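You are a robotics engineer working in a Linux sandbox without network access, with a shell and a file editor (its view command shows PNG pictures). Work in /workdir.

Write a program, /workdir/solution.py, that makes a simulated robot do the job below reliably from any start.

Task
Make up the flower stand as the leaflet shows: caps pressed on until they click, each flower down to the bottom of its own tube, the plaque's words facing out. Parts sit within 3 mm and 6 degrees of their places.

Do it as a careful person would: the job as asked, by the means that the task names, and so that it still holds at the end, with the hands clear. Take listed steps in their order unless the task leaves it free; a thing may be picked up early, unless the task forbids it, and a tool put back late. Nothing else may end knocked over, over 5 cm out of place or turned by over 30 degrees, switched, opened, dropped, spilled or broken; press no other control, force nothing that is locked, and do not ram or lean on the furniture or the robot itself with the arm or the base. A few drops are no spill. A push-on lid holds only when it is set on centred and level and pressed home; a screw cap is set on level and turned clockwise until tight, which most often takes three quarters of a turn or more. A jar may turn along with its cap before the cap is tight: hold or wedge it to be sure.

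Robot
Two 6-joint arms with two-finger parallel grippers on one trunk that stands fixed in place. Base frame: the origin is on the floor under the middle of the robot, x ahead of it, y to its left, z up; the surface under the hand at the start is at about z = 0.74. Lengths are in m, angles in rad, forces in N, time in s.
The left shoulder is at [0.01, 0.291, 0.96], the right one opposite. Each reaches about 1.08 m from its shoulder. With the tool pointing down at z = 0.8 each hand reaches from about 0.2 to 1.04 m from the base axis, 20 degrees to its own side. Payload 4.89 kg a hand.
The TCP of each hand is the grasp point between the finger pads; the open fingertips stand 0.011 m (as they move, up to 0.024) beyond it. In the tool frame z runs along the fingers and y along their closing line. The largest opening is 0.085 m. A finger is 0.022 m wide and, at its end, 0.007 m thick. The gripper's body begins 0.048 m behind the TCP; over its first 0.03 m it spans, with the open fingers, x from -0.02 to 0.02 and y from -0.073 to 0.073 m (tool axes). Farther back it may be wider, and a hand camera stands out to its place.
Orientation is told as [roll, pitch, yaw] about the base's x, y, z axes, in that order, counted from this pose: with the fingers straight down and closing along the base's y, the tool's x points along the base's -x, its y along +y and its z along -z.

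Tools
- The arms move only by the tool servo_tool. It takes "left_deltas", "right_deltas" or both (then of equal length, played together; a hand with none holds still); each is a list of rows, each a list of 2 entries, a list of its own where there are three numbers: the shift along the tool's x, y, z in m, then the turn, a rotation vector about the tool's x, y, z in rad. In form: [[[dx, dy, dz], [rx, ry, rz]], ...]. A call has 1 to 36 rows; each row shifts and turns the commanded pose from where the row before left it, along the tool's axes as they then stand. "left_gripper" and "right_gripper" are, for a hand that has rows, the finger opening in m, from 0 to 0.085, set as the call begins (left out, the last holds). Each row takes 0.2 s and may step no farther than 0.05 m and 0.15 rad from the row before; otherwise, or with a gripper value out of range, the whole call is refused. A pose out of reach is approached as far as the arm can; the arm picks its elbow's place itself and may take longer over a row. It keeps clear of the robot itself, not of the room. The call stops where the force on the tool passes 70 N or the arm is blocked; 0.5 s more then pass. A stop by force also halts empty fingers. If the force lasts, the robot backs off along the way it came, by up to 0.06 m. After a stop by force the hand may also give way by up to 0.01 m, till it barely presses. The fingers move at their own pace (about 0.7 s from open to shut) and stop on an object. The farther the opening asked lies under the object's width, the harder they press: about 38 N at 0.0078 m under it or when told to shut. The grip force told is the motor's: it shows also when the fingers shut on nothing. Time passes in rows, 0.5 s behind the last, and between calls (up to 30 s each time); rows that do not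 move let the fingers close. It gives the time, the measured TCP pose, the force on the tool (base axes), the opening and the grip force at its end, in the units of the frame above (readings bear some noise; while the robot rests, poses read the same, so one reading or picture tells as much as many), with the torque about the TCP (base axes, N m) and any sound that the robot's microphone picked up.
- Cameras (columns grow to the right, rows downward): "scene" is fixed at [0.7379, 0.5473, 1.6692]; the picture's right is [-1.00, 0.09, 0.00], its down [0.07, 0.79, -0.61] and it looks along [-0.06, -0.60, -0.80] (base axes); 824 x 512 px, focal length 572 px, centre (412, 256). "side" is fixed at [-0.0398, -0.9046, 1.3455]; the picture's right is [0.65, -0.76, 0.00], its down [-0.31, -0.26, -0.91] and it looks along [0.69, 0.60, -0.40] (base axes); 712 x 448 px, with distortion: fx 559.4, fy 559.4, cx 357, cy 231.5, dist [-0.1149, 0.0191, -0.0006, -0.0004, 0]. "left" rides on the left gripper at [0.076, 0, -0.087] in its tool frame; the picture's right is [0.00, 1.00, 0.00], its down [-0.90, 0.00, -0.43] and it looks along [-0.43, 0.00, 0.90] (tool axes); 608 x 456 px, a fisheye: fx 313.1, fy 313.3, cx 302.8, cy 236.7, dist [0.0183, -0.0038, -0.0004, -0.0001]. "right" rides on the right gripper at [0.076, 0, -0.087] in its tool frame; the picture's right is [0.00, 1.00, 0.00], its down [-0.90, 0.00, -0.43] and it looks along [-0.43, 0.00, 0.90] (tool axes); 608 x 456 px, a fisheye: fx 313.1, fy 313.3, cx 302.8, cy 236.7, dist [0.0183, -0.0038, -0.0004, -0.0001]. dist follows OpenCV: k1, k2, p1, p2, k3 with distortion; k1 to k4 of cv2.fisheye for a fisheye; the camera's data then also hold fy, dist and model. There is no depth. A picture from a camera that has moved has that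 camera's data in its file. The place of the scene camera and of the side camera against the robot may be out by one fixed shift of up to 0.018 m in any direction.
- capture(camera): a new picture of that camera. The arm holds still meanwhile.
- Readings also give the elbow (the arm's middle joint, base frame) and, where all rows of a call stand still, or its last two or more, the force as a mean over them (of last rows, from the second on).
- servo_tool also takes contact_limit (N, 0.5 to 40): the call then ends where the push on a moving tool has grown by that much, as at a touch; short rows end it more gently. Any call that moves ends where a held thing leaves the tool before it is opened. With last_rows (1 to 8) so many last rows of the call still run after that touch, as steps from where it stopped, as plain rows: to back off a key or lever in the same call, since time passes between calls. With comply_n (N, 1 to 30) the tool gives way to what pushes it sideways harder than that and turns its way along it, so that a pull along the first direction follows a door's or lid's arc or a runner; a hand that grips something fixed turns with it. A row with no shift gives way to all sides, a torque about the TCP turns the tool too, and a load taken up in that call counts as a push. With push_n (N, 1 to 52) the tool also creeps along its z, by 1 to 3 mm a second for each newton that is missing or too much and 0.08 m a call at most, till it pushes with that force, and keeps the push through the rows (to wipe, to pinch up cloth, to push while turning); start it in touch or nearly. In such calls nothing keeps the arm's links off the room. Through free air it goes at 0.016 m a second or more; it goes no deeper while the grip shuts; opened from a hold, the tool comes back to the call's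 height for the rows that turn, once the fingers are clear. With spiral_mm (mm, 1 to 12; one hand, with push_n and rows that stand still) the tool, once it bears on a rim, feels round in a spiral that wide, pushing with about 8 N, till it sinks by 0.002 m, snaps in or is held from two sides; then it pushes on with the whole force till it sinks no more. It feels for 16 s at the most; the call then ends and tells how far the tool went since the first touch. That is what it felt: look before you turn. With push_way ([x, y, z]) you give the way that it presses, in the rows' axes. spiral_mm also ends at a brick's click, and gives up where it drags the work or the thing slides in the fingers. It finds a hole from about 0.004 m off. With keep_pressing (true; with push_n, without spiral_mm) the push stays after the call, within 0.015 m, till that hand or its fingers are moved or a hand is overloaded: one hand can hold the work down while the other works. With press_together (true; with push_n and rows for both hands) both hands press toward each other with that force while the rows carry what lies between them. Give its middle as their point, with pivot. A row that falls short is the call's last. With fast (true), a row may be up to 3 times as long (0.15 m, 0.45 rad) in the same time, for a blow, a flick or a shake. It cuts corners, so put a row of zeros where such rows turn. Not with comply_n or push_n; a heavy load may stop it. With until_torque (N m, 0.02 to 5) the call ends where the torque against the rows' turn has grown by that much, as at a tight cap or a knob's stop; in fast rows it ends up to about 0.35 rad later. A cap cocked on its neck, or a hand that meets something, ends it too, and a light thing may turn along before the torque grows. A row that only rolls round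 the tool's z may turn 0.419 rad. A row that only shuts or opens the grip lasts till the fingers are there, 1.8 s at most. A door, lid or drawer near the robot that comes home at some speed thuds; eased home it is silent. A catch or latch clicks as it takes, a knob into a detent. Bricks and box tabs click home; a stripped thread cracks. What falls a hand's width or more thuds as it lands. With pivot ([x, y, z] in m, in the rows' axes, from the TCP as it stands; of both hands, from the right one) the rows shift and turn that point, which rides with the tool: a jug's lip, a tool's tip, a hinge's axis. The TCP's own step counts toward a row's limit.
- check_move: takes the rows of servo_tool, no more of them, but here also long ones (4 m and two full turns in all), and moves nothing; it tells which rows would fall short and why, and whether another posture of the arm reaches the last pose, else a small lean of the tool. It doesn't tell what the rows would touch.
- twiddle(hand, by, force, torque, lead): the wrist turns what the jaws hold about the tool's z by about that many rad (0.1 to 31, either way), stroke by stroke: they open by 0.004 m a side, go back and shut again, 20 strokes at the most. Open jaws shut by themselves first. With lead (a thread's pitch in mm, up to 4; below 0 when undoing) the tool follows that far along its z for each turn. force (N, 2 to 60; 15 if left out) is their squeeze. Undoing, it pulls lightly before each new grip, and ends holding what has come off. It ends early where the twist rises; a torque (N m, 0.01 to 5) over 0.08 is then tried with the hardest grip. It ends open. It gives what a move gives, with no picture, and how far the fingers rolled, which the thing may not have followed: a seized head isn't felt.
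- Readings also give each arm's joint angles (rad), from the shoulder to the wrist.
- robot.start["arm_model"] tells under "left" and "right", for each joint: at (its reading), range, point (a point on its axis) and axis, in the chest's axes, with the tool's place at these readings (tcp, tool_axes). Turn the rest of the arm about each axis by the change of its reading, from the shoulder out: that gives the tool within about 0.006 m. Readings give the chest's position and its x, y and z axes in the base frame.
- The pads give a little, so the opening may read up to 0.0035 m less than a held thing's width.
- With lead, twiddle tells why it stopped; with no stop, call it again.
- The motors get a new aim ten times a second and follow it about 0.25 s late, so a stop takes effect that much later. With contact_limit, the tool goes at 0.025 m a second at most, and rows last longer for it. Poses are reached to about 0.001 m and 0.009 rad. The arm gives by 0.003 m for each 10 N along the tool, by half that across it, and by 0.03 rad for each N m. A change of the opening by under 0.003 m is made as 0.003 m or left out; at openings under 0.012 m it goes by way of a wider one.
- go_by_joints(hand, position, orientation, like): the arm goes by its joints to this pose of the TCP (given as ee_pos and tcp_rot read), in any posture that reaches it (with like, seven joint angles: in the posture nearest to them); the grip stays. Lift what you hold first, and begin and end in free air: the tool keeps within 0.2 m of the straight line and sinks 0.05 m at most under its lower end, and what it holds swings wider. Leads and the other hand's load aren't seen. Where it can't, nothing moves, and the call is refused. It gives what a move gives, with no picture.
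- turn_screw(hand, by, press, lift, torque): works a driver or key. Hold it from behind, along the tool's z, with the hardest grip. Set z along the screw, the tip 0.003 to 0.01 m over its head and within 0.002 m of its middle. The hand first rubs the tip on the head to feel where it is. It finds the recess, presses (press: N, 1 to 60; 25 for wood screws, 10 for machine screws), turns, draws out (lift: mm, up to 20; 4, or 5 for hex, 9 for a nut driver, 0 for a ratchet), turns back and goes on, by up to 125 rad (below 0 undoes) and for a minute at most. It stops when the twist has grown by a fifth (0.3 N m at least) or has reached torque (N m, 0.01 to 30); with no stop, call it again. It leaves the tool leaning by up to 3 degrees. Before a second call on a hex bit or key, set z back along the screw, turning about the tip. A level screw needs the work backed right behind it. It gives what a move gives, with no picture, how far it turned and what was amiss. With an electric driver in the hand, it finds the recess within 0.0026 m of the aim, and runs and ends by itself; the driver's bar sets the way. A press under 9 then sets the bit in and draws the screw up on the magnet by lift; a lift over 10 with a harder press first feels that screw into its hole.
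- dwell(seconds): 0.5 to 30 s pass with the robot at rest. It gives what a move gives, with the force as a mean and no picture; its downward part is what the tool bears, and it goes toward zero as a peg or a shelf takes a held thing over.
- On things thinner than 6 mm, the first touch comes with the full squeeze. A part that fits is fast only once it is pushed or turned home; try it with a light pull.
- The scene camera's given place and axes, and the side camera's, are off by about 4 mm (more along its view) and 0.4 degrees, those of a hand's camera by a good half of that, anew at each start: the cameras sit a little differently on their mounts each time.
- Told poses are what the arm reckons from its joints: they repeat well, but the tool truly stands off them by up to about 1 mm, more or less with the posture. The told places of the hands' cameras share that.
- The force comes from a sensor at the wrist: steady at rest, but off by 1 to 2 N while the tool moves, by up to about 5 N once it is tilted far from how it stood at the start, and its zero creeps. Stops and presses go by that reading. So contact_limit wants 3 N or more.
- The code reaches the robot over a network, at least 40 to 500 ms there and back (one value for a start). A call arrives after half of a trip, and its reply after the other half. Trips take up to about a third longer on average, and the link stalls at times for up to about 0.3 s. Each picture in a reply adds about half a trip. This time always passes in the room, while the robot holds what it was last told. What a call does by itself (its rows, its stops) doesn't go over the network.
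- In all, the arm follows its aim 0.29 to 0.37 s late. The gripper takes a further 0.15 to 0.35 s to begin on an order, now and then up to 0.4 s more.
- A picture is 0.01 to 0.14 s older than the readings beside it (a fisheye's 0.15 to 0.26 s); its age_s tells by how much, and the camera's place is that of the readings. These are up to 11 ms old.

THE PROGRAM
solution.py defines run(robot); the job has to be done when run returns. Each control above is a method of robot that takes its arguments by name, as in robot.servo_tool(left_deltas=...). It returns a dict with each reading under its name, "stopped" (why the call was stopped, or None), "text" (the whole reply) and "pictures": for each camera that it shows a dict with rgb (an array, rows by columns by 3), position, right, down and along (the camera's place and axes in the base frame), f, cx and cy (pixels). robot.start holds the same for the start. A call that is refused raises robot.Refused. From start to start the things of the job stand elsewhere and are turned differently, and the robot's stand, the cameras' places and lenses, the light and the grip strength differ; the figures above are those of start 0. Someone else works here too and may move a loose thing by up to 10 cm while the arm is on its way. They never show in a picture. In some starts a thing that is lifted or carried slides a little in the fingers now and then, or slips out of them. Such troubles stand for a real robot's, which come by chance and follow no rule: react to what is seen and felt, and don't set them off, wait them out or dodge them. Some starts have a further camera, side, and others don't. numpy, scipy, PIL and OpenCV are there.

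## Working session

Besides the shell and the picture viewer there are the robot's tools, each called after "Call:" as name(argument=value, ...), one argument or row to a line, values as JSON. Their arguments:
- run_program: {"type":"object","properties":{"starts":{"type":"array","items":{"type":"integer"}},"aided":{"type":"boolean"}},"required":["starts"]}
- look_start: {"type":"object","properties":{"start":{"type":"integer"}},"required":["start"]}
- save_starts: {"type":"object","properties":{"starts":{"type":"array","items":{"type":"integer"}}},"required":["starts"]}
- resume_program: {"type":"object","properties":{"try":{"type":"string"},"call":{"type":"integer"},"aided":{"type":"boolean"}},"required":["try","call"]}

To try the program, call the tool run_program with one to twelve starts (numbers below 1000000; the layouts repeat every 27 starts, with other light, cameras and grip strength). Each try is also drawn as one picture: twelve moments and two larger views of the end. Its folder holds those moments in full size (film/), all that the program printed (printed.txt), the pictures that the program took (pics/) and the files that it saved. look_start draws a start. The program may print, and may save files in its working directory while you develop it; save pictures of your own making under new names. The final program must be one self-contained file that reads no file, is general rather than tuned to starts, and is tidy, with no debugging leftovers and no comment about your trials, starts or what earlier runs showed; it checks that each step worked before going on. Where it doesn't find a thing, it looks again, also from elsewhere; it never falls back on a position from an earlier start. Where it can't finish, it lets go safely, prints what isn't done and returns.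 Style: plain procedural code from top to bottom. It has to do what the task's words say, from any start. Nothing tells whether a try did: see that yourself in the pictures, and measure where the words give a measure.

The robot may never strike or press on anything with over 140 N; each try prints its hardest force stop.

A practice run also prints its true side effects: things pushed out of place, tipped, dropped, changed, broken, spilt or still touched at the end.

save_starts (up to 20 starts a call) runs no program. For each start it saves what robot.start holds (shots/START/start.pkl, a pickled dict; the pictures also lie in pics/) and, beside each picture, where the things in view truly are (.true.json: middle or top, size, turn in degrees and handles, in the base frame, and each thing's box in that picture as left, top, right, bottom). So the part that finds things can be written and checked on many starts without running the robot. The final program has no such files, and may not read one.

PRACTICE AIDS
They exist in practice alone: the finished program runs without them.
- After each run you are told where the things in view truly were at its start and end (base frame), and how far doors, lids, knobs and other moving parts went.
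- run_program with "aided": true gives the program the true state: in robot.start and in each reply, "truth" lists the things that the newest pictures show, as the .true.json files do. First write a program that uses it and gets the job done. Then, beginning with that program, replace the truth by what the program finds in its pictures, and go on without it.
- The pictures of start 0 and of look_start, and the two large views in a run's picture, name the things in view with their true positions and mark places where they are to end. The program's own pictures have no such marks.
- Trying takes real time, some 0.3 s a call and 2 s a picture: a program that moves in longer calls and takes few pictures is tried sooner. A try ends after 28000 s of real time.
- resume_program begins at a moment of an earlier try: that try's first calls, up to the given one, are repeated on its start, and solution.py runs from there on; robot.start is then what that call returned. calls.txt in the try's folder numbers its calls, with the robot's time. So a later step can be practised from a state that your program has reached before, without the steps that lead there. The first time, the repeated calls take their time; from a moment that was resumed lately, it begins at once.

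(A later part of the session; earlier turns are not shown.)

```bash
cd /workdir && cat src/a_geometry.py src/b_models.py
```

```text
"""Makes up the flower stand: posts, plaque, top rail, tubes, caps and flowers."""
import itertools
import math

import cv2
import numpy as np
from numpy.linalg import inv
from scipy import ndimage
from scipy.spatial import cKDTree
from scipy.spatial.transform import Rotation

HANDS = ('left', 'right')
OTHER = {'left': 'right', 'right': 'left'}
SIDE = {'left': 1.0, 'right': -1.0}
TABLE = 0.74
WIDE = 0.085
EX, EY, UP = np.eye(3)
DOWNWARD = np.diag([-1.0, 1.0, -1.0, 1.0])
S = {}


class Trouble(Exception):
    """A step did not work; it may be tried again."""


# ------------------------------------------------------------------ geometry

def shift(x=0.0, y=0.0, z=0.0):
    T = np.eye(4)
    T[:3, 3] = x, y, z
    return T


def turn(x=0.0, y=0.0, z=0.0):
    T = np.eye(4)
    T[:3, :3] = cv2.Rodrigues(np.array([x, y, z], float))[0]
    return T


def small(v):
    return shift(*v[:3]) @ turn(*v[3:])


def apply(T, points):
    return np.asarray(points) @ T[:3, :3].T + T[:3, 3]


def rotvec(T):
    return Rotation.from_matrix(T[:3, :3]).as_rotvec()


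def norm(v):
    return np.linalg.norm(v, axis=-1)


def unit(v):
    v = np.asarray(v, float)
    return v / (norm(v)[..., None] + 1e-12)


def wrap(a):
    return (a + np.pi) % (2 * np.pi) - np.pi


def angle(a, b):
    return math.atan2(norm(np.cross(a, b)), np.dot(a, b))


def swing(a, b):
    """The least turn that brings direction a to direction b."""
    return turn(*unit(np.cross(a, b)) * angle(a, b))


def frame(origin, z, y):
    """The pose at origin with its z along z and its y as near to y as may be."""
    z = unit(z)
    x = np.cross(y, z)
    x = unit(x if norm(x) > 1e-6 else np.cross(np.roll(y, 1), z))
    T = shift(*origin)
    T[:3, :3] = np.column_stack([x, np.cross(z, x), z])
    return T


def placed(T, origin):
    return shift(*(origin - T[:3, 3])) @ T


def at_height(T, z):
    return shift(z=z - T[2, 3]) @ T


def apart(A, B):
    """Distance and angle between two poses."""
    return norm(A[:3, 3] - B[:3, 3]), norm(rotvec(inv(A) @ B))


def tool_pose(p, yaw=0.0, lean=0.0):
    """Tool pose at p. With lean > 0 the fingers point that far towards the heading yaw."""
    return shift(*p) @ turn(z=yaw) @ turn(y=-lean) @ DOWNWARD


def box(centre, size):
    return np.array([np.subtract(centre, np.divide(size, 2)), np.add(centre, np.divide(size, 2))])


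def box_distance(points, boxes):
    """Signed distance from each point to the nearest box."""
    d = np.abs(points[:, None] - boxes.mean(1)) - (boxes[:, 1] - boxes[:, 0]) / 2
    return (norm(np.maximum(d, 0)) + np.minimum(d.max(2), 0)).min(1)


def box_points(boxes, pitch, skin=True):
    """A lattice of points on the boxes' surfaces, or throughout them."""
    out = []
    for low, high in boxes:
        axes = [np.linspace(a, b, math.ceil((b - a) / pitch) + 1) for a, b in zip(low, high)]
        p = np.stack(np.meshgrid(*axes), -1).reshape(-1, 3)
        out.append(p[((p == low) | (p == high)).any(1)] if skin else p)
    return np.vstack(out)


def first_hit(eye, points, solids):
    """At what share of the way from the eye to each point the first solid is met. A solid is a pose with its boxes."""
    out = np.ones(len(points))
    for T, boxes in solids:
        start = apply(inv(T), eye)
        way = apply(inv(T), points) - start
        t = (boxes - start)[None] / (way[:, None, None] + 1e-12)
        enter, leave = t.min(2).max(2), t.max(2).min(2)
        out = np.minimum(out, np.where((enter < leave) & (leave > 0), enter, 1).min(1))
    return out


def hidden(eye, points, solids):
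    return first_hit(eye, points, solids) < 1


# ------------------------------------------------------------------ the robot's shape

def fingertip(opening):
    """How far the fingertips stand beyond the TCP."""
    return math.sqrt(0.0575 ** 2 - (opening / 2 - 0.0055) ** 2) - 0.033


def hand_boxes(opening):
    """Boxes in the tool frame: in pairs round the fingers, from their tips back; then round the gripper's body and its camera."""
    h, t = opening / 2, fingertip(opening)
    finger = np.array([[(-0.011, h, t - 0.012), (0.011, h + 0.009, t)],
                       [(-0.011, h, t - 0.038), (0.011, h + 0.016, t - 0.012)],
                       [(-0.0135, h + 0.002, t - 0.05), (0.0135, h + 0.031, t - 0.036)],
                       [(-0.0145, h / 2, t - 0.072), (0.0145, h / 2 + 0.048, t - 0.048)],
                       [(-0.0195, h / 2, t - 0.072), (0.0195, h + 0.02, t - 0.048)]])
    body = np.array([[(-0.02, -0.07, -0.11), (0.02, 0.07, -0.05)],
                     [(-0.038, -0.04, -0.16), (0.038, 0.04, -0.075)],
                     [(0.04, -0.025, -0.13), (0.108, 0.025, -0.072)]])
    return np.vstack([*np.stack([finger, np.sort(finger * (1, -1, 1), axis=1)], 1), body])


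def arm_solution(hand, T):
    """Joint angles, spare reach and the corners of the arm's links at a tool pose."""
    side, z = SIDE[hand], T[:3, 2]
    root = np.array([0.06, 0.42 * side, 0.96])
    w = T[:3, 3] - 0.242 * z - root
    heading = math.atan2(w[1], w[0]) + side * math.asin(0.134 / max(math.hypot(w[0], w[1]), 0.14))
    u = np.array([math.cos(heading), math.sin(heading), 0.0])
    n = np.array([-u[1], u[0], 0.0])
    a = unit([-z[2] * n[1], z[2] * n[0], z[0] * n[1] - z[1] * n[0]])
    wrist = w - 0.1 * a
    r, h = wrist @ u, wrist[2]
    elbow = math.acos(min(1.0, max(-1.0, (r * r + h * h - 0.425 ** 2 - 0.392 ** 2) / (2 * 0.425 * 0.392))))
    shoulder = math.atan2(r, h) - math.atan2(0.392 * math.sin(elbow), 0.425 + 0.392 * math.cos(elbow))
    pitch = shoulder + elbow + math.atan2(a[2], a @ u)
    bend = math.acos(min(1.0, max(-1.0, side * (z @ n))))
    roll = math.atan2(a @ T[:3, 1], -a @ T[:3, 0])
    middle = 0.425 * (math.sin(shoulder) * u + math.cos(shoulder) * UP)
    links = root + np.array([w + 0.09 * z, w, wrist, r * u + h * UP, middle, middle - 0.134 * side * n, -0.134 * side * n])
    return np.array([heading, shoulder, elbow, pitch, bend, roll]), 0.817 - math.hypot(r, h), links


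def ease(hand, T):
    """How well the arm reaches a pose: 1 for easily, 0 or less for not at all."""
    (heading, _, elbow, pitch, bend, roll), spare, links = arm_solution(hand, T)
    off_trunk = math.hypot(max(abs(links[5, 0]) - 0.2, 0.0), max(SIDE[hand] * links[5, 1], 0.0))
    return min(1.0, (spare - 0.012) / 0.06, (2.6 - elbow) / 0.3, (pitch + 1.0) / 0.3, (bend - 0.56) / 0.15, (2.79 - bend) / 0.3,
               (2.95 - abs(roll)) / 0.2, (SIDE[hand] * heading + 1.25) / 0.2, (off_trunk - 0.11) / 0.03)


def arm_points(hand, T):
    """Points along the middle of the arm's links, from the wrist to the shoulder."""
    links = arm_solution(hand, T)[2]
    return np.vstack([np.linspace(a, b, n) for a, b, n in zip(links, links[1:], (3, 4, 4, 10, 3, 8))])


# ------------------------------------------------------------------ the parts' shapes
# A row of edges holds a point, the edge's direction and the normals of the two faces that meet there.

def line_edges(a, b, n1, n2, pitch):
    count = max(2, round(norm(b - a) / pitch))
    share = np.linspace(0.0, 1.0, count) * 0.9 + 0.05 if count > 4 else np.linspace(0.25, 0.75, count)
    return np.hstack([a + share[:, None] * (b - a), np.tile(np.r_[unit(b - a), n1, n2], (count, 1))])


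def box_edges(corners, pitch=0.004):
    centre, half, out = corners.mean(0), np.diag(corners[1] - corners[0]) / 2, []
    for k, s, t in itertools.product(range(3), (-1, 1), (-1, 1)):
        a, b = s * half[k - 1], t * half[k - 2]
        out.append(line_edges(centre + a + b - half[k], centre + a + b + half[k], unit(a), unit(b), pitch))
    return np.vstack(out)


def rim_edges(centre, radius, facing, outward, count=24):
    a = (np.arange(count) + 0.5) * 2 * np.pi / count
    radial = np.stack([np.cos(a), np.sin(a), 0 * a], 1)
    return np.hstack([centre + radius * radial, np.cross(UP, radial), np.tile(facing * UP, (count, 1)), outward * radial])


def slot_edges(centre, size, facing):
    half, out = np.diag([size[0], size[1], 0.0]) / 2, []
    for k, s in itertools.product((0, 1), (-1, 1)):
        middle = centre + s * half[k]
        out.append(line_edges(middle - half[1 - k], middle + half[1 - k], facing * UP, -s * unit(half[k]), 0.004))
    return np.vstack(out)


def hole_edges(y, z, facing):
    """The row of four round holes between two mortises that base and rail share."""
    return np.vstack([rim_edges((x, y, z), 0.0135, facing, -1) for x in SOCKETS]
                     + [slot_edges((x, y, z), (0.0112, 0.0312), facing) for x in MORTISES])


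def shape(colour, boxes, edges=(), holes=(), barrel=None, flips=()):
    """A part's model. A barrel is (radius, low end, high end) round z; flips are the turns that leave it alike."""
    boxes = np.array(boxes)
    edges = np.vstack([np.zeros((0, 12)), *edges] + ([] if barrel else [box_edges(b) for b in boxes]))
    holes = np.vstack([np.zeros((0, 12)), *holes])
    skin = box_points(boxes, 0.012 if colour == 'paper' else 0.005)
    alike = [np.eye(4)] + [turn(*np.pi * axis) for axis in flips]
    if barrel:
        skin[:, :2] *= 1.12 * np.abs(skin[:, :2]).max(1, keepdims=True) / (norm(skin[:, :2])[:, None] + 1e-9)
        alike = [turn(z=a) for a in np.arange(24) * np.pi / 12]
    return dict(colour=colour, boxes=boxes, edges=edges, holes=holes, barrel=barrel, skin=skin, alike=alike)


def flower_shape(stem, neck, length, width):
    """Stem, calyx and head. The origin is the stem's tip; z runs up the stem."""
    boxes = [box((0, 0, (low + high) / 2), (size, size, high - low))
             for low, high, size in ((0, stem, 0.005), (stem, neck, 0.011), (neck, length, 0.9 * width))]
    return shape('stem', boxes, [rim_edges((0, 0, 0), 0.0027, -1, 1, 8)], barrel=(0.0027, 0.0, stem))


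SOCKETS = (-0.093, -0.031, 0.031, 0.093)
MORTISES = (-0.137, 0.137)
ROW, SLOT = 0.008, -0.030
FLOWERS = {'rose': (0.136, 0.148, 0.184, 0.045), 'daisy': (0.175, 0.183, 0.196, 0.052),
           'gerbera': (0.142, 0.148, 0.159, 0.055), 'carnation': (0.163, 0.18, 0.219, 0.051)}
SHAPES = {
    'base': shape('slate', [box((0, 0, -0.012), (0.32, 0.084, 0.024))],
                  holes=[hole_edges(ROW, 0, 1), slot_edges((0, SLOT, 0), (0.0712, 0.0042), 1)]),
    'rail': shape('walnut', [box((0, 0, 0), (0.31, 0.048, 0.012))],
                  holes=[hole_edges(0, 0.006, 1), hole_edges(0, -0.006, -1)], flips=(EX, EY, UP)),
    'post': shape('walnut', [box((0, 0, 0), (0.018, 0.048, 0.0514)), box((0, 0, 0), (0.01, 0.03, 0.0794))], flips=(EX, EY, UP)),
    'plaque': shape('warm', [box((0, 0, 0), (0.07, 0.003, 0.052))]),
    'holder': shape('warm', [box((0, 0, 0), (0.07, 0.003, 0.052)), box((0, 0, -0.022), (0.1, 0.04, 0.02))]),
    'block': shape('warm', [box((0, 0, -0.022), (0.1, 0.04, 0.02))]),
    'leaflet': shape('paper', [box((0, 0.002, 0), (0.42, 0.004, 0.314))]),
    'backdrop': shape('paper', [box((0, 0.105, 0.03), (0.254, 0.14, 0.06)), box((0, 0.11, 0.09), (0.254, 0.08, 0.06)),
                                box((0, 0.115, 0.145), (0.254, 0.03, 0.05)), box((0, 0.238, 0.25), (1.7, 0.001, 0.5))]),
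    'tube': shape('glass', [box((0, 0, 0), (0.022, 0.022, 0.115))], [rim_edges((0, 0, 0.0575), 0.0125, 1, 1)],
                  barrel=(0.0125, -0.045, 0.0575)),
    'tint': shape('glass', [box((0, 0, 0), (0.022, 0.022, 0.115))],
                  [rim_edges((0, 0, 0.0575), 0.0125, 1, 1), rim_edges((0, 0, -0.058), 0.0105, -1, 1, 16)], barrel=(0.0106, -0.055, 0.052)),
    'cap': shape('rubber', [box((0, 0, 0), (0.028, 0.028, 0.014))],
                 [rim_edges((0, 0, z), 0.0155, np.sign(z), 1, 36) for z in (-0.007, 0.007)],
                 [rim_edges((0, 0, 0.007), 0.006, 1, -1, 12)], barrel=(0.0155, -0.007, 0.007)),
    **{name: flower_shape(*sizes) for name, sizes in FLOWERS.items()}}

PARTS = ('rail', 'post', 'plaque', 'tube', 'cap', *FLOWERS)

# The slots in the order of work: the part, where its origin ends in the base's frame, and how far it goes in.
HOLE_DEPTH, TUBE_TOP, FLOWER_DEPTH = 0.016, 0.099, 0.1155
SLOTS = ([('post', (x, ROW, 0.0257), 0.0148) for x in MORTISES]
         + [('plaque', (0, SLOT, 0.026 - HOLE_DEPTH), HOLE_DEPTH), ('rail', (0, ROW, 0.0574), 0.0148)]
         + [('tube', (x, ROW, TUBE_TOP - 0.0575), 0.0634 + HOLE_DEPTH) for x in SOCKETS]
         + [('cap', (x, ROW, TUBE_TOP - 0.002), 0.009) for x in SOCKETS]
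         + sorted([(name, (x, ROW, TUBE_TOP + 0.005 - FLOWER_DEPTH), FLOWER_DEPTH) for name, x in zip(FLOWERS, SOCKETS)],
                  key=lambda entry: FLOWERS[entry[0]][2]))

# The room that the stand takes up, in the base's frame.
ENVELOPE = np.array([box((0, ROW, 0.1), (0.32, 0.05, 0.2)), box((0, SLOT, 0.05), (0.08, 0.02, 0.1))])

# Shut jaws would crush a stem. These openings, 5 mm or more apart, are reached exactly and keep the squeeze light.
STEM_GRIP = (0.010, 0.0047)
```

```bash
cd /workdir && cat src/c_camera.py
```

```text
# ------------------------------------------------------------------ pictures

MOUNT = frame((0.0757, 0, -0.0875), (-0.43, 0, 0.9028), -EX)

# Colours by their difference from the table's: hue in degrees, strength, and the log of brightness.
COLOURS = {'table': ((-181, 181), (0.0, 0.06), (-1.2, 9)),
           'paper': ((-155, -100), (0.045, 0.115), (-0.05, 9)),
           'slate': ((-150, -108), (0.145, 0.28), (-2.5, 0.2)),
           'grey': ((-165, -95), (0.0, 0.28), (-1.2, 9)),
           'walnut': ((-20, 54), (0.07, 0.55), (-2.2, -0.2)),
           'warm': ((35, 80), (0.06, 0.55), (-0.9, 9)),
           'glass': ((72, 165), (0.06, 0.33), (-0.7, 0.3)),
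           'rubber': ((145, 170), (0.55, 9), (-2.2, 9)),
           'stem': ((104, 134), (0.17, 0.9), (-1.6, 0.1)),
           'rose': ((30, 62), (0.55, 9), (-2.2, 9)),
           'daisy': ((-64, -40), (0.18, 0.58), (-2.2, 9)),
           'gerbera': ((-34, 2), (0.25, 9), (-2.2, 9)),
           'carnation': ((84, 103), (0.35, 9), (-2.2, 9)),
           'usable': ((-181, 181), (0.0, 99), (-99, 99))}
BIT = {name: 1 << k for k, name in enumerate(COLOURS)}


def camera_pose(view):
    return view['tool'] @ S['mount'][view['hand']] @ MOUNT


def project(view, points):
    """Pixels of base-frame points in a fisheye view."""
    x, y, z = np.moveaxis(apply(inv(camera_pose(view)).astype(points.dtype), points), -1, 0)
    f, fy, cx, cy, k = view['lens']
    r = np.sqrt(x * x + y * y) + 1e-9
    t = np.arctan2(r, z)
    q = np.minimum(t * t, 2.5)
    s = t * (1 + q * (k[0] + q * (k[1] + q * (k[2] + q * k[3])))) / r
    return np.stack([cx + f * x * s, cy + fy * y * s], -1)


def sample(image, uv, smooth=True):
    """The image's values at pixels; zero outside."""
    flat = uv.reshape(-1, 2).astype(np.float32)
    grid = np.pad(flat, ((0, 512 - len(flat) % 512), (0, 0))).reshape(-1, 512, 2)
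    out = cv2.remap(image, grid, None, cv2.INTER_LINEAR if smooth else cv2.INTER_NEAREST)
    return out.reshape((-1,) + image.shape[2:])[:len(flat)].reshape(uv.shape[:-1] + image.shape[2:])


def light_at(view, uv):
    """The light at pixels, as a share of the table's."""
    return sample(view['light'], uv) * np.float32(1 / 2000)


def shows(view, colour, points):
    return sample(view['colours'], project(view, points), False) & BIT[colour] > 0


def coarse_rays(view):
    """The directions of every fourth pixel in the base frame, and their angles off the camera's axis."""
    f, fy, cx, cy, k = view['lens']
    rows, columns = view['rgb'].shape[:2]
    x, y = np.meshgrid((np.arange(1.5, columns, 4) - cx) / f, (np.arange(1.5, rows, 4) - cy) / fy)
    r = t = np.hypot(x, y) + 1e-9
    for _ in range(4):
        t = r / np.polyval([*k[::-1], 1], t * t)
    return np.stack([x / r * np.sin(t), y / r * np.sin(t), np.cos(t)], -1) @ camera_pose(view)[:3, :3].T, t


def table_colour(view, logs, on_table):
    """The log colour of the table in this view: the commonest colour there, near what it was before."""
    values = logs[on_table]
    tint = values[:, [0, 2]] - values[:, [1]]
    known = S['tints'][view['hand']]
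    centre = np.median(known, 0) if known else np.median(values, 0)
    for radius in (0.04, 0.025):
        near = norm(tint - (centre[[0, 2]] - centre[1])) < radius
        if near.sum() < 300:
            return centre
        centre = np.median(values[near], 0)
    known.append(centre)
    return centre


def make_view(hand, picture, tool, solids):
    """A picture with its pose and each pixel's colours. The solids are the robot's parts that may hide things."""
    rgb = np.asarray(picture['rgb'])
    view = dict(hand=hand, tool=tool, rgb=rgb,
                lens=(picture['f'], picture['fy'], picture['cx'], picture['cy'], [float(k) for k in picture['dist']]))
    rays, off_axis = coarse_rays(view)
    eye = camera_pose(view)[:3, 3]
    covered = hidden(eye, eye + rays.reshape(-1, 3), solids).reshape(off_axis.shape)
    free = cv2.erode(np.uint8(~covered & (off_axis < 1.08)), np.ones((3, 3))) > 0
    logs = np.log(cv2.GaussianBlur(rgb.astype(np.float32), (0, 0), 0.7) + 2)
    floor = eye + rays * ((TABLE - eye[2]) / np.minimum(rays[..., 2:], -1e-3))
    on_table = free & (np.abs(floor[..., 0] - 0.6) < 0.3) & (np.abs(floor[..., 1]) < 0.6)
    view['table'] = table_colour(view, logs[2::4, 2::4], on_table)
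    view['light'] = np.uint16(np.minimum(2000 * (rgb / np.exp(view['table'])) ** 2.2, 65535))
    red, green, blue = np.moveaxis(logs - view['table'].astype(np.float32), -1, 0)
    measures = np.degrees(np.arctan2(green - blue, red - green)), np.hypot(green - blue, red - green), green
    view['colours'] = np.zeros(rgb.shape[:2], np.uint16)
    for name, bounds in COLOURS.items():
        inside = np.logical_and.reduce([(m >= low) & (m < high) for m, (low, high) in zip(measures, bounds)])
        view['colours'] |= inside * np.uint16(BIT[name])
    view['colours'] *= cv2.resize(np.uint8(free), rgb.shape[1::-1], interpolation=cv2.INTER_NEAREST)
    return view


def colour_mask(view, colour):
    return np.uint8(view['colours'] & BIT[colour] > 0)


# ------------------------------------------------------------------ fitting a shape to pictures

def outline(model, eye, with_holes):
    """The edges that show from an eye point, all in the part's frame, and which of them bound the part."""
    edges, holes = model['edges'], model['holes']
    rows = [edges, holes[(np.sum(holes[:, 6:9] * unit(eye - holes[:, :3]), 1) > 0.2) & with_holes]]
    if model['barrel']:
        radius, low, high = model['barrel']
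        towards = unit(eye * (1, 1, 0))
        lean = min(radius / (norm(eye[:2]) + 1e-9), 1.0)
        for s in (-1, 1):
            n = lean * towards + s * math.sqrt(1 - lean * lean) * np.cross(UP, towards)
            rows.append(line_edges(radius * n + low * UP, radius * n + high * UP, unit(n + towards), unit(n - towards), 0.004))
    rows = np.vstack(rows)
    sight = unit(eye - rows[:, :3])
    first, second = np.sum(rows[:, 6:9] * sight, 1) > 0, np.sum(rows[:, 9:] * sight, 1) > 0
    keep = (first | second) & (norm(np.cross(rows[:, 3:6], sight)) > 0.25)
    if not model['barrel']:
        keep &= ~hidden(eye, rows[:, :3], [(np.eye(4), model['boxes'] + [[2e-4], [-2e-4]])])
    return rows[keep], (first != second)[keep]


def find_edges(view, model, T, reach, by_colour, solids):
    """Looks across each edge of the posed model for the picture's edge.

    Gives rows of: the model's point, the way across, the offset found along it, a pixel's size there (zero if
    no edge was found) and whether the edge bounds the part.
    """
    eye = camera_pose(view)[:3, 3]
    if model is SHAPES['tube'] and abs(unit(eye - T[:3, 3]) @ T[:3, 2]) < 0.7:
        model = SHAPES['tint']
    rows, bounding = outline(model, apply(inv(T), eye), not by_colour)
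    points, along, outward = apply(T, rows[:, :3]), rows[:, 3:6] @ T[:3, :3].T, (rows[:, 6:9] + rows[:, 9:]) @ T[:3, :3].T
    uv = project(view, points)
    keep = (sample(colour_mask(view, 'usable'), uv, False) > 0) & ~hidden(eye, points, solids) & (bounding | (not by_colour))
    keep &= (uv.min(1) > reach + 3) & ((view['rgb'].shape[1::-1] - uv).min(1) > reach + 3)
    tinted = (rows[:, 2] < 0.055) & (model is SHAPES['tint'])
    keep &= bounding | ~tinted
    points, along, outward, uv, bounding, tinted = (a[keep] for a in (points, along, outward, uv, bounding, tinted))
    if not len(points):
        return np.zeros((0, 9))
    across = unit(np.cross(along, points - eye))
    across *= np.where(np.sum(across * outward, 1) < 0, -1, 1)[:, None]
    step = project(view, points + 1e-4 * across) - uv
    pixel = 1e-4 / norm(step)
    s = np.arange(-reach - 2, reach + 2.1, 1 / 3)
    spots = (uv[:, None, None] + s[:, None, None] * unit(step)[:, None, None]
             + np.array([-1.2, 0, 1.2])[:, None] * unit(project(view, points + 1e-4 * along) - uv)[:, None, None])
    if by_colour:
        profile = sample(colour_mask(view, model['colour']) * 255, spots).mean(2) / 255
        slope, least = -3 * ndimage.gaussian_filter1d(profile, 4, axis=1, order=1), 0.15
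    else:
        light = light_at(view, spots).mean(2)
        profile = light / (2.2 * (light.mean((1, 2), keepdims=True) + 0.01) ** 0.55)
        profile = profile @ np.array([[1 / 3, 2, 0], [1 / 3, -2, -2], [1 / 3, 0, 2]])
        slope, least = 3 * norm(ndimage.gaussian_filter1d(profile, 2.5, axis=1, order=1)), 0.018
        green = np.log(light[tinted] + 0.01) @ (-0.5, 1, -0.5)  # from the side, glass shows by its tint alone
        slope[tinted] = -1.5 * ndimage.gaussian_filter1d(green, 3.5, axis=1, order=1)
    left, middle, right, s = slope[:, 4:-6], slope[:, 5:-5], slope[:, 6:-4], s[5:-5]
    peaks = (middle > least) & (middle >= left) & (middle > right) & (middle > 0.3 * middle.max(1, keepdims=True))
    best = np.argmax(peaks * np.sqrt(np.abs(middle)) * np.exp(-(s / reach) ** 2), 1)
    left, middle, right, found = (a[np.arange(len(best)), best] for a in (left, middle, right, peaks))
    offset = s[best] + (left - right) / np.minimum(left - 2 * middle + right, -1e-9) / 6
    return np.column_stack([points, across, offset * found * pixel, pixel * found, bounding])


def lever(T, rows):
    """How the edges move across themselves as the pose T shifts and turns along its own axes."""
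    across = rows[:, 3:6] @ T[:3, :3]
    return np.hstack([across, np.cross(apply(inv(T), rows[:, :3]), across)])


def solve(J, rows, drift, sigma, reach):
    """The step that best explains the edges' offsets, heeding outliers little and the guess by its sigma."""
    found = rows[:, 7] > 0
    J, offsets = J[found] / rows[found, 7:8], rows[found, 6] / rows[found, 7]
    step, sigma = np.zeros(len(sigma)), np.asarray(sigma)
    for scale in np.geomspace(reach, reach / 4, 6):
        weight = 1 / (1 + ((offsets - J @ step) / scale) ** 2) ** 2 / max(1.0, reach / 3) ** 2
        step = np.linalg.solve(J.T @ (J * weight[:, None]) + np.diag(sigma ** -2.0), J.T @ (weight * offsets) - drift / sigma ** 2)
    return step


def fit(kind, guess, views, sigma, rough=(), fine=(3, 2, 1.5), solids=()):
    """Fits a part's pose to the views, first by its colour and then by the pictures' edges.

    Gives the pose and the share of the part's outline that the pictures bear out.
    """
    model, T = SHAPES[kind], guess
    for by_colour, reach in [(True, r) for r in rough] + [(False, r) for r in fine]:
        rows = np.vstack([find_edges(view, model, T, reach, by_colour, solids) for view in views])
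        drift = inv(guess) @ T
        T = T @ small(solve(lever(T, rows), rows, np.r_[drift[:3, 3], rotvec(drift)], sigma, reach))
    met = np.abs(rows[:, 6]) < 0.7 * reach * rows[:, 7]
    support = met[rows[:, 8] > 0].sum() / (rows[:, 8].sum() + 5)
    if kind in ('base', 'rail', 'tube'):  # only ends and holes tell where a long part is along its length
        crosswise = met[np.abs(apply(inv(T), rows[:, :3])[:, 2]) > 0.055 if kind == 'tube' else np.abs(rows[:, 3:6] @ T[:3, 0]) > 0.7]
        support = (support + (crosswise.sum() + 5 * support) / (len(crosswise) + 5)) / 2
    return T, support


def calibrate(views, base):
    """Finds how the cameras sit on the hands from views of the base, and the base's pose with it."""
    base = at_height(base, TABLE + 0.024)
    sigma = np.r_[[0.05, 0.05, 0.0002, 0.001, 0.001, 0.5], np.tile([0.002] * 3 + [0.004] * 3 + [0.001] * 3, 2)]
    total, slack = np.zeros(len(sigma)), {hand: np.zeros(3) for hand in HANDS}
    for reach in (8, 6, 4, 3, 2, 1.5):
        J, found = [], []
        for view in views:
            rows = find_edges(view, SHAPES['base'], shift(*slack[view['hand']]) @ base, reach, False, ())
            first = 6 + 9 * HANDS.index(view['hand'])
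            J.append(np.zeros((len(rows), len(sigma))))
            J[-1][:, :6] = lever(base, rows)
            J[-1][:, first:first + 9] = np.hstack([-lever(view['tool'] @ S['mount'][view['hand']] @ MOUNT, rows), rows[:, 3:6]])
            found.append(rows)
        step = solve(np.vstack(J), np.vstack(found), total, sigma, reach)
        total += step
        base = base @ small(step[:6])
        for hand, change in zip(HANDS, step[6:].reshape(2, 9)):
            S['mount'][hand] = S['mount'][hand] @ MOUNT @ small(change[:6]) @ inv(MOUNT)
            slack[hand] += change[6:]
    return base
```

```bash
cd /workdir && cat src/d_survey.py
```

```text
# ------------------------------------------------------------------ what stands where

CELL = 0.005
CORNER = np.array([0.2, -0.85, TABLE + CELL / 2])
CELLS = (210, 330, 42)
VOTED = ('paper', 'slate', 'walnut', 'warm', 'glass', 'rubber', 'stem', *FLOWERS)
LEAFLET_SLOPE = 0.522
LEAST_MERIT = {'leaflet': 0.1, 'tube': 0.11, 'post': 0.3, 'holder': 0.3, **dict.fromkeys(FLOWERS, 0.4)}


def cells_round(centre, radius):
    """A slice of the survey's grid round a place, and the places of its cells."""
    low = np.clip((np.asarray(centre[:2]) - radius - CORNER[:2]) // CELL, 0, np.subtract(CELLS[:2], 1)).astype(int)
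    high = np.clip((np.asarray(centre[:2]) + radius - CORNER[:2]) // CELL + 1, low + 1, CELLS[:2]).astype(int)
    cut = np.s_[low[0]:high[0], low[1]:high[1], 0:CELLS[2]]
    axes = [np.float32(index * CELL + first) for index, first in zip(np.ogrid[cut], CORNER)]
    return cut, np.stack(np.broadcast_arrays(*axes), -1)


def carve(view, radius):
    """Marks the cells that this view shows to be empty: a colour tells how high its thing can be at the most.

    Gives the cells' slice, their pixels, which of them the leaflet leaves in sight, and which are empty.
    """
    ceiling = np.full(view['colours'].shape, 255, np.uint8)
    for colour, millimetres in (('warm', 62), ('grey', 0), ('table', 0)):
        ceiling[colour_mask(view, colour) > 0] = millimetres
    ceiling = cv2.dilate(cv2.medianBlur(ceiling, 3), np.ones((5, 5)))
    eye, rays = camera_pose(view)[:3, 3], coarse_rays(view)[0]
    depth = first_hit(eye, eye + rays.reshape(-1, 3), solids_of(screens())).reshape(rays.shape[:2]).astype(np.float32)
    cut, cells = cells_round(eye, radius)
    uv = project(view, cells)
    in_sight = norm(cells - eye.astype(np.float32)) < sample(cv2.erode(depth, np.ones((3, 3))), (uv - 1.5) / 4, False) + 0.005
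    empty = in_sight & (255 - sample(255 - ceiling, uv, False) < (cells[..., 2] - TABLE) * 1000)
    S['empty'][cut] |= empty
    return cut, uv, in_sight, empty


def tally(views):
    """For each cell and colour, the percentage of the views that show the colour there."""
    S['empty'], seen, doubt = np.zeros(CELLS, bool), np.zeros(CELLS, np.uint8), np.ones(CELLS, np.float32)
    votes = S['votes'] = {colour: np.zeros(CELLS, np.uint8) for colour in VOTED}
    for view in views:
        cut, uv, in_sight, empty = carve(view, 0.45)
        thick = cv2.dilate(colour_mask(view, 'stem'), np.ones((3, 3))) * np.uint16(BIT['stem'])
        colours = sample(view['colours'] | thick, uv, False) * in_sight
        seen[cut] += colours & BIT['usable'] > 0
        doubt[cut][empty & (colours > 0)] = 0.3
        for colour in VOTED:
            votes[colour][cut] += colours & BIT[colour] > 0
    weight = 100 * np.float32(seen > 1) / (seen + 1)
    for colour, count in votes.items():
        count[:] = np.rint(count * weight * (1 if colour in ('paper', 'slate', 'stem') else doubt))
    broad = ndimage.maximum_filter(ndimage.minimum_filter(votes['glass'], 9), 31)  # green furniture is no tube
    votes['glass'] -= np.minimum(votes['glass'], broad)
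    votes['paper'][:CELLS[0] // 3] = 0  # nor is the floor round the robot a leaflet
    S['seen'] = seen


def mean_vote(colour, points, turns, spots):
    """The mean share of the votes at the points, for each of many ways to turn and place them."""
    out = []
    for k in range(0, len(spots), 1000):
        places = (turns[k:k + 1000] @ points.T + (spots[k:k + 1000] - CORNER)[..., None]).swapaxes(0, 1) / CELL
        out.append(ndimage.map_coordinates(S['votes'][colour], places, np.float32, order=1, mode='nearest').mean(1) / 100)
    return np.concatenate(out)


def forget(kind, T, margin=0.006):
    """Takes a part that is accounted for out of the votes."""
    cut, cells = cells_round(T[:3, 3], 0.26)
    votes = S['votes'][SHAPES[kind]['colour']][cut]
    live = votes > 0
    votes[live] *= box_distance(apply(inv(T), cells[live]), SHAPES[kind]['boxes']) > margin


def pattern(kind):
    """Points of a part where its colour is to be, and where not, with their weights. The first of them mark its bulk."""
    model, dice = SHAPES[kind], np.random.default_rng(0)
    boxes, colour = model['boxes'], model['colour']
    low, high = boxes[:, 0].min(0), boxes[:, 1].max(0)
    if kind in FLOWERS:
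        stem = np.linspace(0.004, boxes[1, 1, 2], 30)[:, None] * UP
        aside = stem + 0.014 * np.tile([EX, EY, -EX, -EY, unit(EX + EY)], (6, 1))
        bloom = boxes[2].mean(0) + dice.uniform(-0.3, 0.3, (20, 3)) * (boxes[2, 1] - boxes[2, 0])
        return [(kind, bloom, 1.0), ('stem', stem, 1.0), ('stem', aside, -1.0)]
    if kind == 'leaflet':
        (rest, height), = resting_poses(kind)
        foot = dice.uniform((-0.24, -0.1, CELL / 2), (0.24, 0.02, CELL / 2), (400, 3))
        covered = (np.abs(foot[:, 0]) < 0.21) & (foot[:, 1] > -0.07)
        foot = apply(inv(shift(z=height) @ rest), foot)
        return [(colour, foot[covered], 1.0), (colour, foot[~covered], -1.0)]
    inside = dice.permutation(box_points(boxes, 0.004 if norm(high - low) < 0.2 else 0.008, False))[:90]
    around = dice.uniform(low - 0.014, high + 0.014, (3000, 3))
    return [(colour, inside, 1.0), (colour, around[box_distance(around, boxes) > 0.006][:150], -0.8)]


def resting_poses(kind):
    """The ways in which a part may rest: each a turn, and the heights of its origin over the table."""
    side, edge, level = turn(y=np.pi / 2), turn(x=np.pi / 2), np.eye(4)
    ways = {'base': [(level, 0.024)], 'holder': [(level, 0.032)], 'leaflet': [(turn(x=-LEAFLET_SLOPE), 0.142)],
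            'rail': [(level, 0.006), (edge, 0.024)], 'post': [(level, 0.0405), (side, 0.009), (edge, 0.024)],
            'plaque': [(edge, 0.0015)], 'tube': [(level, 0.0655), (level, 0.0575), (side, 0.0125)], 'cap': [(level, 0.007), (side, 0.0155)]}
    return ways.get(kind, [])


def search(kind, rest, height, dice, passed=()):
    """The pose at which the votes fit a part best, and how well: near one way of resting, or with none anywhere.

    The places of the passed poses are left out.
    """
    terms, askew = pattern(kind), rest is None
    votes, pivot = S['votes'][terms[0][0]], terms[0][1].mean(0)
    if askew:
        votes = ndimage.uniform_filter(votes, 3, np.float32)
        for T in passed:
            votes[cells_round(apply(T, pivot), 0.04)[0]] = 0
    else:
        level = int(np.clip((height + rest[2, :3] @ pivot) / CELL, 0, 12))
        votes = votes[:, :, level:level + 1]
    cells = np.argwhere(votes > max(15, (0.7 if askew else 0.4) * votes.max()))
    if not len(cells):
        return 0.0, None
    count = 20000 if askew else 3000
    spots = cells[dice.integers(len(cells), size=count)] * CELL + CORNER
    if askew:
        turns = Rotation.from_quat(dice.normal(size=(count, 4))).as_matrix()
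    else:
        span = 0.3 if kind == 'leaflet' else np.pi  # the leaflet faces the robot
        turns = Rotation.from_euler('z', dice.uniform(-span, span, count) - np.pi / 2).as_matrix() @ rest[:3, :3]
        spots[:, 2] = TABLE + height + rest[2, :3] @ pivot
    size, corners = np.ptp(SHAPES[kind]['skin'], axis=0).max(), box_points(SHAPES[kind]['boxes'], 1.0) - pivot
    for spread in np.geomspace(0.012, 0.0015, 12):
        score = sum(weight * mean_vote(colour, points - pivot, turns, spots) for colour, points, weight in terms)
        over_table = spots[:, 2] + (turns[:, 2] @ corners.T).min(1) - TABLE
        score -= 10 * np.abs(over_table - np.clip(over_table, -0.015, 0.13))
        order = np.argsort(-score)[:30]
        best = score[order[0]], frame(spots[order[0]], turns[order[0], :, 2], turns[order[0], :, 1]) @ shift(*-pivot)
        order = np.tile(order, 20)
        noise = dice.normal(0, spread, (len(order), 6)) * [1, 1, askew, askew / size, askew / size, 1.5 / size]
        noise[:30] = 0
        spots, turns = spots[order] + noise[:, :3], Rotation.from_rotvec(noise[:, 3:]).as_matrix() @ turns[order]
    return best


def nearest_views(views, place, count=5):
    """The nearest of the views that show a place."""
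    solids = solids_of(screens())
    views = [view for view in views if shows(view, 'usable', place) and not hidden(camera_pose(view)[:3, 3], place[None], solids)]
    return sorted(views, key=lambda view: norm(camera_pose(view)[:3, 3] - place))[:count]


def freedom(kind, distance, turning):
    """How far a fit may move a part. Heavy things stay level, and a round part is not turned about its own axis."""
    if kind in ('base', 'holder'):
        return [distance, distance, 0.0003, 0.0005, 0.0005, turning]
    return [distance] * 3 + [turning, turning, 1e-6 if SHAPES[kind]['barrel'] else turning]


def solids_of(things):
    return [(thing['T'], SHAPES[thing['kind']]['boxes']) for thing in things if thing['kind'] != 'tube']


def find(kind, views):
    """The likeliest pose of a part that is not yet accounted for, or None."""
    least = LEAST_MERIT.get(kind, 0.2)
    dice, best, passed = np.random.default_rng(0), (least, None), []
    anywhere = [] if kind in ('holder', 'leaflet') else [(None, None)] * 4
    for rest, height in resting_poses(kind) + anywhere:
        if rest is None and best[0] > (1.5 if kind == 'tube' else 2) * least:
            break
        score, T = search(kind, rest, height, dice, passed[1:])
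        near = nearest_views(views, apply(T, SHAPES[kind]['boxes'][0].mean(0))) if score > 0.08 else []
        passed += [T] if rest is None and T is not None else []
        if near:
            T = T @ turn(x=np.pi * (kind == 'tube' and T[2, 2] < 0))  # the votes do not tell a tube's ends apart
            T, support = fit(kind, T, near, freedom(kind, 0.005, 0.1), (10, 6, 4), (2, 1.5), solids_of(S['things']))
            merit = score * support * (0.85 if rest is None else 1)
            S.setdefault('dbg', []).append((kind, rest is None, round(float(score), 2), round(support, 2), T))
            best = max(best, (merit, T), key=lambda item: item[0])
    return best[1]


def level_frame(kind, T):
    """The pose, for a round part turned about its own axis so that its y is level."""
    if not SHAPES[kind]['barrel']:
        return T
    return frame(T[:3, 3], T[:3, 2], np.cross(UP, T[:3, 2]) if abs(T[2, 2]) < 0.95 else EY)


def account_for(kind, T, slot=None):
    """Enters a thing in the list; from now on its model stands for it among the obstacles."""
    thing = dict(kind=kind, T=level_frame(kind, T), slot=slot)
    S['things'].append(thing)
    forget(kind, T)
    cut, cells = cells_round(T[:3, 3], 0.26)
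    footprint = cKDTree(apply(T, SHAPES[kind]['skin'])[:, :2])
    S['empty'][cut] |= (footprint.query(cells[:, :, 0, :2], distance_upper_bound=0.009)[0] < 1)[..., None]
    return thing


def loose(kind):
    return [thing for thing in S['things'] if thing['kind'] == kind and thing['slot'] is None]


def screens():
    return loose('leaflet') + loose('backdrop')


def in_slot(slot):
    return next((thing for thing in S['things'] if thing['slot'] == slot), None)


def base_pose():
    return loose('base')[0]['T']


def seat(slot):
    return base_pose() @ shift(*SLOTS[slot][1])


def drop_from_list(thing):
    S['things'] = [other for other in S['things'] if other is not thing]
```

```bash
cd /workdir && cat src/e_motion.py
```

```text
# ------------------------------------------------------------------ moving

def reading(hand, name):
    return S['reading'][hand + '_' + name]


def measured(hand):
    T = shift(*reading(hand, 'ee_pos'))
    T[:3, :3] = Rotation.from_euler('xyz', reading(hand, 'tcp_rot')).as_matrix()
    return T @ DOWNWARD


def opening(hand):
    return min(WIDE, max(0.0, reading(hand, 'gripper_width')))


def steps(A, B, step=0.045, turning=0.13):
    D = inv(A) @ B
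    move = np.r_[D[:3, 3], rotvec(D)]
    count = max(1, math.ceil(max(norm(move[:3]) / step, norm(move[3:]) / turning) - 1e-6))
    return [A @ small(move * k / count) for k in range(1, count + 1)]


def sweep(hand, A, B):
    """Poses from A to B that turn the wrist the way round that stays within its range."""
    first, last = arm_solution(hand, A)[0][5], arm_solution(hand, B)[0][5]
    distance, lean = norm(B[:3, 3] - A[:3, 3]), rotvec(swing(A[:3, 2], B[:3, 2]))
    count = max(1, math.ceil(max(distance / 0.04, (norm(lean) + abs(last - first) + 2.5 * distance) / 0.14)))
    path = [A]
    for share in np.arange(1, count + 1) / count:
        T = placed(turn(*lean * share) @ A, A[:3, 3] + (B[:3, 3] - A[:3, 3]) * share)
        T = T @ turn(z=wrap(first + (last - first) * share - arm_solution(hand, T)[0][5]))
        path += steps(path[-1], T, 0.048, 0.145)
    return path[1:]


def row(A, B):
    D = inv(A) @ B
    return [D[:3, 3].tolist(), rotvec(D).tolist()]


def can_follow(hand, path):
    """Whether the robot's own check finds a path within the arm's reach and clear of the robot."""
    poses = [S['aim'][hand]] + path[::-(len(path) // 36 + 1)][::-1]
    try:
        return not path or 'fall short' not in S['robot'].check_move(**{hand + '_deltas': list(map(row, poses, poses[1:]))})['text']
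    except S['robot'].Refused:
        return False


def play(paths, grips=None, **options):
    """Moves the hands along their paths. Tells whether a touch that was asked for ended the move."""
    length = max(len(path) for path in paths.values())
    for first in range(0, length, 36):
        call, before = {}, dict(S['aim'])
        for hand, path in paths.items():
            call[hand + '_deltas'] = []
            for k in range(first, min(first + 36, length)):
                goal = path[min(k, len(path) - 1)]
                call[hand + '_deltas'].append(row(S['aim'][hand], goal))
                S['aim'][hand] = goal
            if grips and hand in grips:
                call[hand + '_gripper'] = float(grips[hand])
        try:
            S['reading'] = S['robot'].servo_tool(**call, **options)
        except S['robot'].Refused as refusal:
            S['aim'] = before
            raise Trouble('a move was refused: %s' % refusal)
        stopped = S['reading']['stopped'] or ''
        S['clicked'] |= any(sound in S['reading']['text'].partition('heard')[2] for sound in ('snap', 'click'))
        if 'as much as was asked' in stopped:
            for hand in paths:
                way = unit(S['aim'][hand][:3, 3] - before[hand][:3, 3])
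                S['aim'][hand] = shift(*way * (way @ (measured(hand) - before[hand])[:3, 3])) @ before[hand]
            return True
        if 'spiral_mm' in options and 'left the tool' not in stopped:
            S['aim'].update({hand: measured(hand) if stopped else placed(before[hand], measured(hand)[:3, 3]) for hand in paths})
        elif stopped:
            S['aim'].update({hand: measured(hand) for hand in paths})
            raise Trouble(stopped.split(';')[0])
    return False


def move(hand, path):
    """Follows a path through free air, and makes up for what the hand misses its end by."""
    goal = path[-1]
    for _ in range(3):
        play({hand: path + [goal]})
        distance, twist = apart(goal, measured(hand))
        if distance < 0.003 and twist < 0.014:
            return
        print('  short', round(distance * 1000, 1), round(twist * 1000), reading(hand, 'force'))
        if norm(reading(hand, 'force')) > 14:
            raise Trouble('the %s hand met something' % hand)
        S['aim'][hand] = measured(hand)
        path = steps(S['aim'][hand], goal, 0.02)
    if distance > 0.02 or twist > 0.1:
        raise Trouble('the %s hand fell short of its aim' % hand)


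def straight(hand, T, step=0.045):
    move(hand, steps(S['aim'][hand], T, step))


def feel(hand, way, limit, step=0.004):
    """Moves by the vector way until the push has grown by limit; tells whether it did."""
    return play({hand: steps(S['aim'][hand], shift(*way) @ S['aim'][hand], step)}, contact_limit=limit)


def set_grip(hand, width):
    play({hand: [S['aim'][hand]]}, {hand: width})


def open_wide(hand):
    if not S['held'][hand] and opening(hand) < WIDE - 0.005:
        set_grip(hand, WIDE)


def settle(hand, T, spots, tolerance):
    """Goes to T, and again until the tool's points spots are within tolerance of their places sideways."""
    path, at_rest = steps(S['aim'][hand], T, 0.02), np.array(reading(hand, 'force'))
    for _ in range(8):
        play({hand: path + [T]})
        if norm(reading(hand, 'force') - at_rest) > 8 or apart(T, measured(hand))[0] > 0.006:
            S['aim'][hand] = measured(hand)
            raise Trouble('the %s hand met something' % hand)
        miss = norm((apply(T, spots) - apply(measured(hand), spots))[..., :2]).max()
        if miss < tolerance:
            return
        D = inv(T) @ measured(hand)
        S['aim'][hand] = T @ small(np.r_[D[:3, 3], rotvec(D)] * (0.25 if miss < 0.0008 else 0.8))
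        path = [shift(0.002, 0.002, 0.002) @ T @ turn(0.013, 0.013, 0.013), T]
    if miss > 0.003:
        raise Trouble('the %s hand fell short of its aim' % hand)


# ------------------------------------------------------------------ keeping clear

def gather_obstacles(leave_out=None):
    """Collects points on all that stands on the table."""
    height = np.logical_and.accumulate(~S['empty'] & (S['seen'] > 1), axis=2).sum(2)
    level = np.arange(CELLS[2])
    skin = (level < height[..., None]) & (level >= ndimage.minimum_filter(height, 3)[..., None] - 1)
    points = [np.argwhere(skin) * CELL + CORNER]
    points += [apply(thing['T'], SHAPES[thing['kind']]['skin']) for thing in S['things'] if thing is not leave_out]
    S['obstacles'] = cKDTree(np.vstack(points))


def solid_gap(T, boxes):
    """The gap between posed boxes and the obstacles, up to 3 cm."""
    low, high = boxes[:, 0].min(0), boxes[:, 1].max(0)
    tree = S['obstacles']
    near = apply(inv(T), tree.data[tree.query_ball_point(apply(T, (low + high) / 2), norm(high - low) / 2 + 0.03)])
    near = near[((near > low - 0.03) & (near < high + 0.03)).all(1)]
    return min(0.03, box_distance(near, boxes).min()) if len(near) else 0.03


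def room_to_grip(T):
    """The gap round a hand at T whose fingers open and shut."""
    return min(solid_gap(T, hand_boxes(width)) for width in (0.0, 0.04, WIDE))


def lowest(T, boxes):
    return T[2, 3] + (boxes * T[2, :3]).min(1).sum(1).min()


def robot_solids(hand, T):
    """The hand at a pose, and what it holds."""
    solids = [(T, hand_boxes(opening(hand)))]
    if S['held'][hand]:
        solids.append((T @ S['held'][hand]['in_hand'], SHAPES[S['held'][hand]['kind']]['boxes']))
    return solids


def arm_gap(hand, T):
    """The gap between the arm's links and the table or the things on it."""
    points = arm_points(hand, T)
    return min(S['obstacles'].query(points, distance_upper_bound=0.12)[0].min(), points[:, 2].min() - TABLE) - 0.075


def rest_pose(hand):
    return tool_pose((0.34, 0.56 * SIDE[hand], 1.1))


def arms_gap(hand, T, there=None):
    """The gap between this arm at T and the other arm, as it stands or as it would with its tool there."""
    other = OTHER[hand]
    there = S['aim'][other] if there is None else there
    mine, theirs = arm_points(hand, T), arm_points(other, there)
    gap = norm(mine[:, None] - theirs).min() - 0.15
    if norm(T[:3, 3] - there[:3, 3]) < 0.55:
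        my_solids, their_solids = robot_solids(hand, T), robot_solids(other, there)
        skin = np.vstack([apply(P, box_points(boxes, 0.03)) for P, boxes in their_solids])
        for solids, points, radius in ((my_solids, theirs, 0.07), (their_solids, mine, 0.07), (my_solids, skin, 0.02)):
            gap = min([gap] + [box_distance(apply(inv(P), points), boxes).min() - radius for P, boxes in solids])
    return gap


def room_gap(hand, T):
    """The gap between the arm at T, with its load, and all else but the other arm."""
    return min([arm_gap(hand, T)] + [min(solid_gap(P, boxes), lowest(P, boxes) - TABLE) for P, boxes in robot_solids(hand, T)])


def raised(hand, T, z):
    """The pose at height z or more, drawn back towards the shoulder as far as the arm's reach needs."""
    T = at_height(T, max(z, T[2, 3]))
    back = unit((np.array([0.06, 0.42 * SIDE[hand], 0.0]) - T[:3, 3]) * (1, 1, 0))
    for _ in range(30):
        if arm_solution(hand, T)[1] > 0.015:
            break
        T = shift(*0.01 * back) @ T
    return T


def ways_out(hand, T):
    """Poses from which the hand may rise: where it is, drawn back along its fingers, or if it is free, moved aside."""
    away = unit((T - S['aim'][OTHER[hand]])[:3, 3] * (1, 1, 0))
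    aside = (away + 0.2 * UP, -EX, EY, -EY) if room_gap(hand, T) > 0.001 else ()
    return [T, T @ shift(z=-0.08)] + [shift(*0.1 * way) @ T for way in aside]


def climb_out(hand, T):
    """A path from a cramped pose up to free air, each step of it the best of some that are drawn at random."""
    dice, path = np.random.default_rng(0), [T]
    least, close = min(room_gap(hand, T), 0.004) - 0.001, min(arms_gap(hand, T), 0.0) - 0.006
    while len(path) < 40 and not all(room_gap(hand, P) > 0.014 for P in steps(path[-1], raised(hand, path[-1], 1.08), 0.02)):
        best = (-np.inf, path[-1])
        for _ in range(20):
            P = shift(*0.008 * unit(dice.normal(size=3))) @ path[-1] @ turn(*dice.normal(0, 0.025, 3))
            gap = room_gap(hand, P) if ease(hand, P) > -0.1 else -1
            merit = 0.5 * P[2, 3] - 0.5 * P[:3, 3] @ T[:3, 2] - 0.3 * P[0, 3] + 2 * min(gap, 0.02)
            if gap >= least and merit > best[0] and arms_gap(hand, P) >= close:
                best = (merit, P)
        path.append(best[1])
    return path


def route(hand, B, lead=()):
    """A clear path to B, or None: along the poses of lead, then up, across and down, no higher than need be."""
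    A, margin = lead[-1] if lead else S['aim'][hand], 0.015
    leaving, arriving = (min(room_gap(hand, T), margin) - 0.003 for T in (A, B))
    close = min(arms_gap(hand, A), 0.0) - 0.006
    verdicts = {}

    def leg(P, Q, least):
        key = P.tobytes() + Q.tobytes()
        if key not in verdicts:
            path = sweep(hand, P, Q) if apart(P, Q)[1] > 0.01 else steps(P, Q, 0.03)
            clear = all(ease(hand, T) > -0.1 and room_gap(hand, T) >= least and arms_gap(hand, T) >= close for T in path)
            verdicts[key] = path if clear else None
        return verdicts[key]

    floor = 0.93 if norm((A - B)[:2, 3]) > 0.2 else 0.0
    heights = max(A[2, 3], B[2, 3], floor) + np.array([0.0, 0.03, 0.06, 0.1, 0.15, 0.2, 0.26])
    heights = [max(min(A[2, 3], B[2, 3]), floor), *heights[heights < 1.26]]
    for detour, start, end, z in itertools.product((0.0, 0.12), ways_out(hand, A), ways_out(hand, B), heights):
        high = [raised(hand, start, z), raised(hand, end, z)]
        if detour:
            high[1:1] = [shift(-detour, detour * SIDE[hand], 0) @ T for T in high]
        corners, path = [A, start, *high, end, B], list(lead)
        for P, Q, least in zip(corners, corners[1:], [leaving] * 2 + [margin - 0.003] * (len(high) - 1) + [arriving] * 2):
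            part = leg(P, Q, least) if sum(apart(P, Q)) > 1e-5 else []
            if part is None:
                break
            path += part
        else:
            if can_follow(hand, path):
                return path
    return None


def winding_route(hand, B):
    """A clear path to B, or None, for when one of its ends is cramped."""
    back = climb_out(hand, B)
    path = route(hand, back[-1], climb_out(hand, S['aim'][hand]))
    return None if path is None else path + back[::-1]


def travel(hand, T):
    path = route(hand, T) if arms_gap(hand, T) > 0 else None
    if path is None:
        park(OTHER[hand])
        path = route(hand, T)
    if path is None:
        path = winding_route(hand, T)
    if path is None:
        raise Trouble('no clear way for the %s hand' % hand)
    move(hand, path or [T])


def park(hand, other_too=True):
    """Takes a hand to its resting place, high on its own side; if need be the other hand goes first."""
    T = rest_pose(hand)
    if apart(S['aim'][hand], T)[0] < 0.01:
        return
    path = route(hand, T)
    if path is None and other_too:
        park(OTHER[hand], False)
        path = route(hand, T)
    if path is None:
        play({hand: climb_out(hand, S['aim'][hand])}, contact_limit=8)
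        path = route(hand, T)
    if path is None:
        raise Trouble('no clear way back for the %s hand' % hand)
    move(hand, path)
    open_wide(hand)


# ------------------------------------------------------------------ looking

def look(hand):
    """Takes a picture with a hand's camera."""
    picture = S['robot'].capture(camera=hand)['pictures'][hand]
    tool = frame(picture['position'], picture['along'], picture['down']) @ inv(MOUNT)
    S['offsets'][hand].append(measured(hand)[:3, 3] - tool[:3, 3])
    tool = shift(*np.mean(S['offsets'][hand], 0)) @ tool
    other = OTHER[hand]
    return make_view(hand, picture, tool, [(tool, hand_boxes(opening(hand))[:-1]), (measured(other), hand_boxes(opening(other)))])


def viewpoint(hand, target, rate, distances, ahead=()):
    """A path to the best tool pose that has the target in the free part of the picture, or None.

    rate(eye) gives an eye point's cost. The poses ahead, which the other hand is to take, are kept clear.
    """
    choices = []
    aside = MOUNT @ turn(x=0.15)
    for distance, rise, bearing in itertools.product(distances, (0.55, 0.75, 0.95, 1.15), np.arange(18) * np.pi / 9):
        sight = -np.array([math.cos(rise) * math.cos(bearing), math.cos(rise) * math.sin(bearing), math.sin(rise)])
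        eye = target - distance * sight
        cost = rate(eye)
        for roll in np.arange(8) * np.pi / 4:
            T = frame(eye, sight, UP) @ turn(z=roll) @ inv(aside)
            lean = angle(T[:3, 2], -UP)
            if lean < 1.0:
                choices.append((cost + 0.3 * lean ** 2 + 0.03 * apart(T, S['aim'][hand])[1], T))
    for _, T in sorted(choices, key=lambda choice: choice[0]):
        if ease(hand, T) > 0.3 and all(arms_gap(hand, T, P) > 0.015 for P in (None, *ahead)) and room_gap(hand, T) > 0.018:
            path = route(hand, T)
            if path is not None:
                return path + [T]
    return None
```

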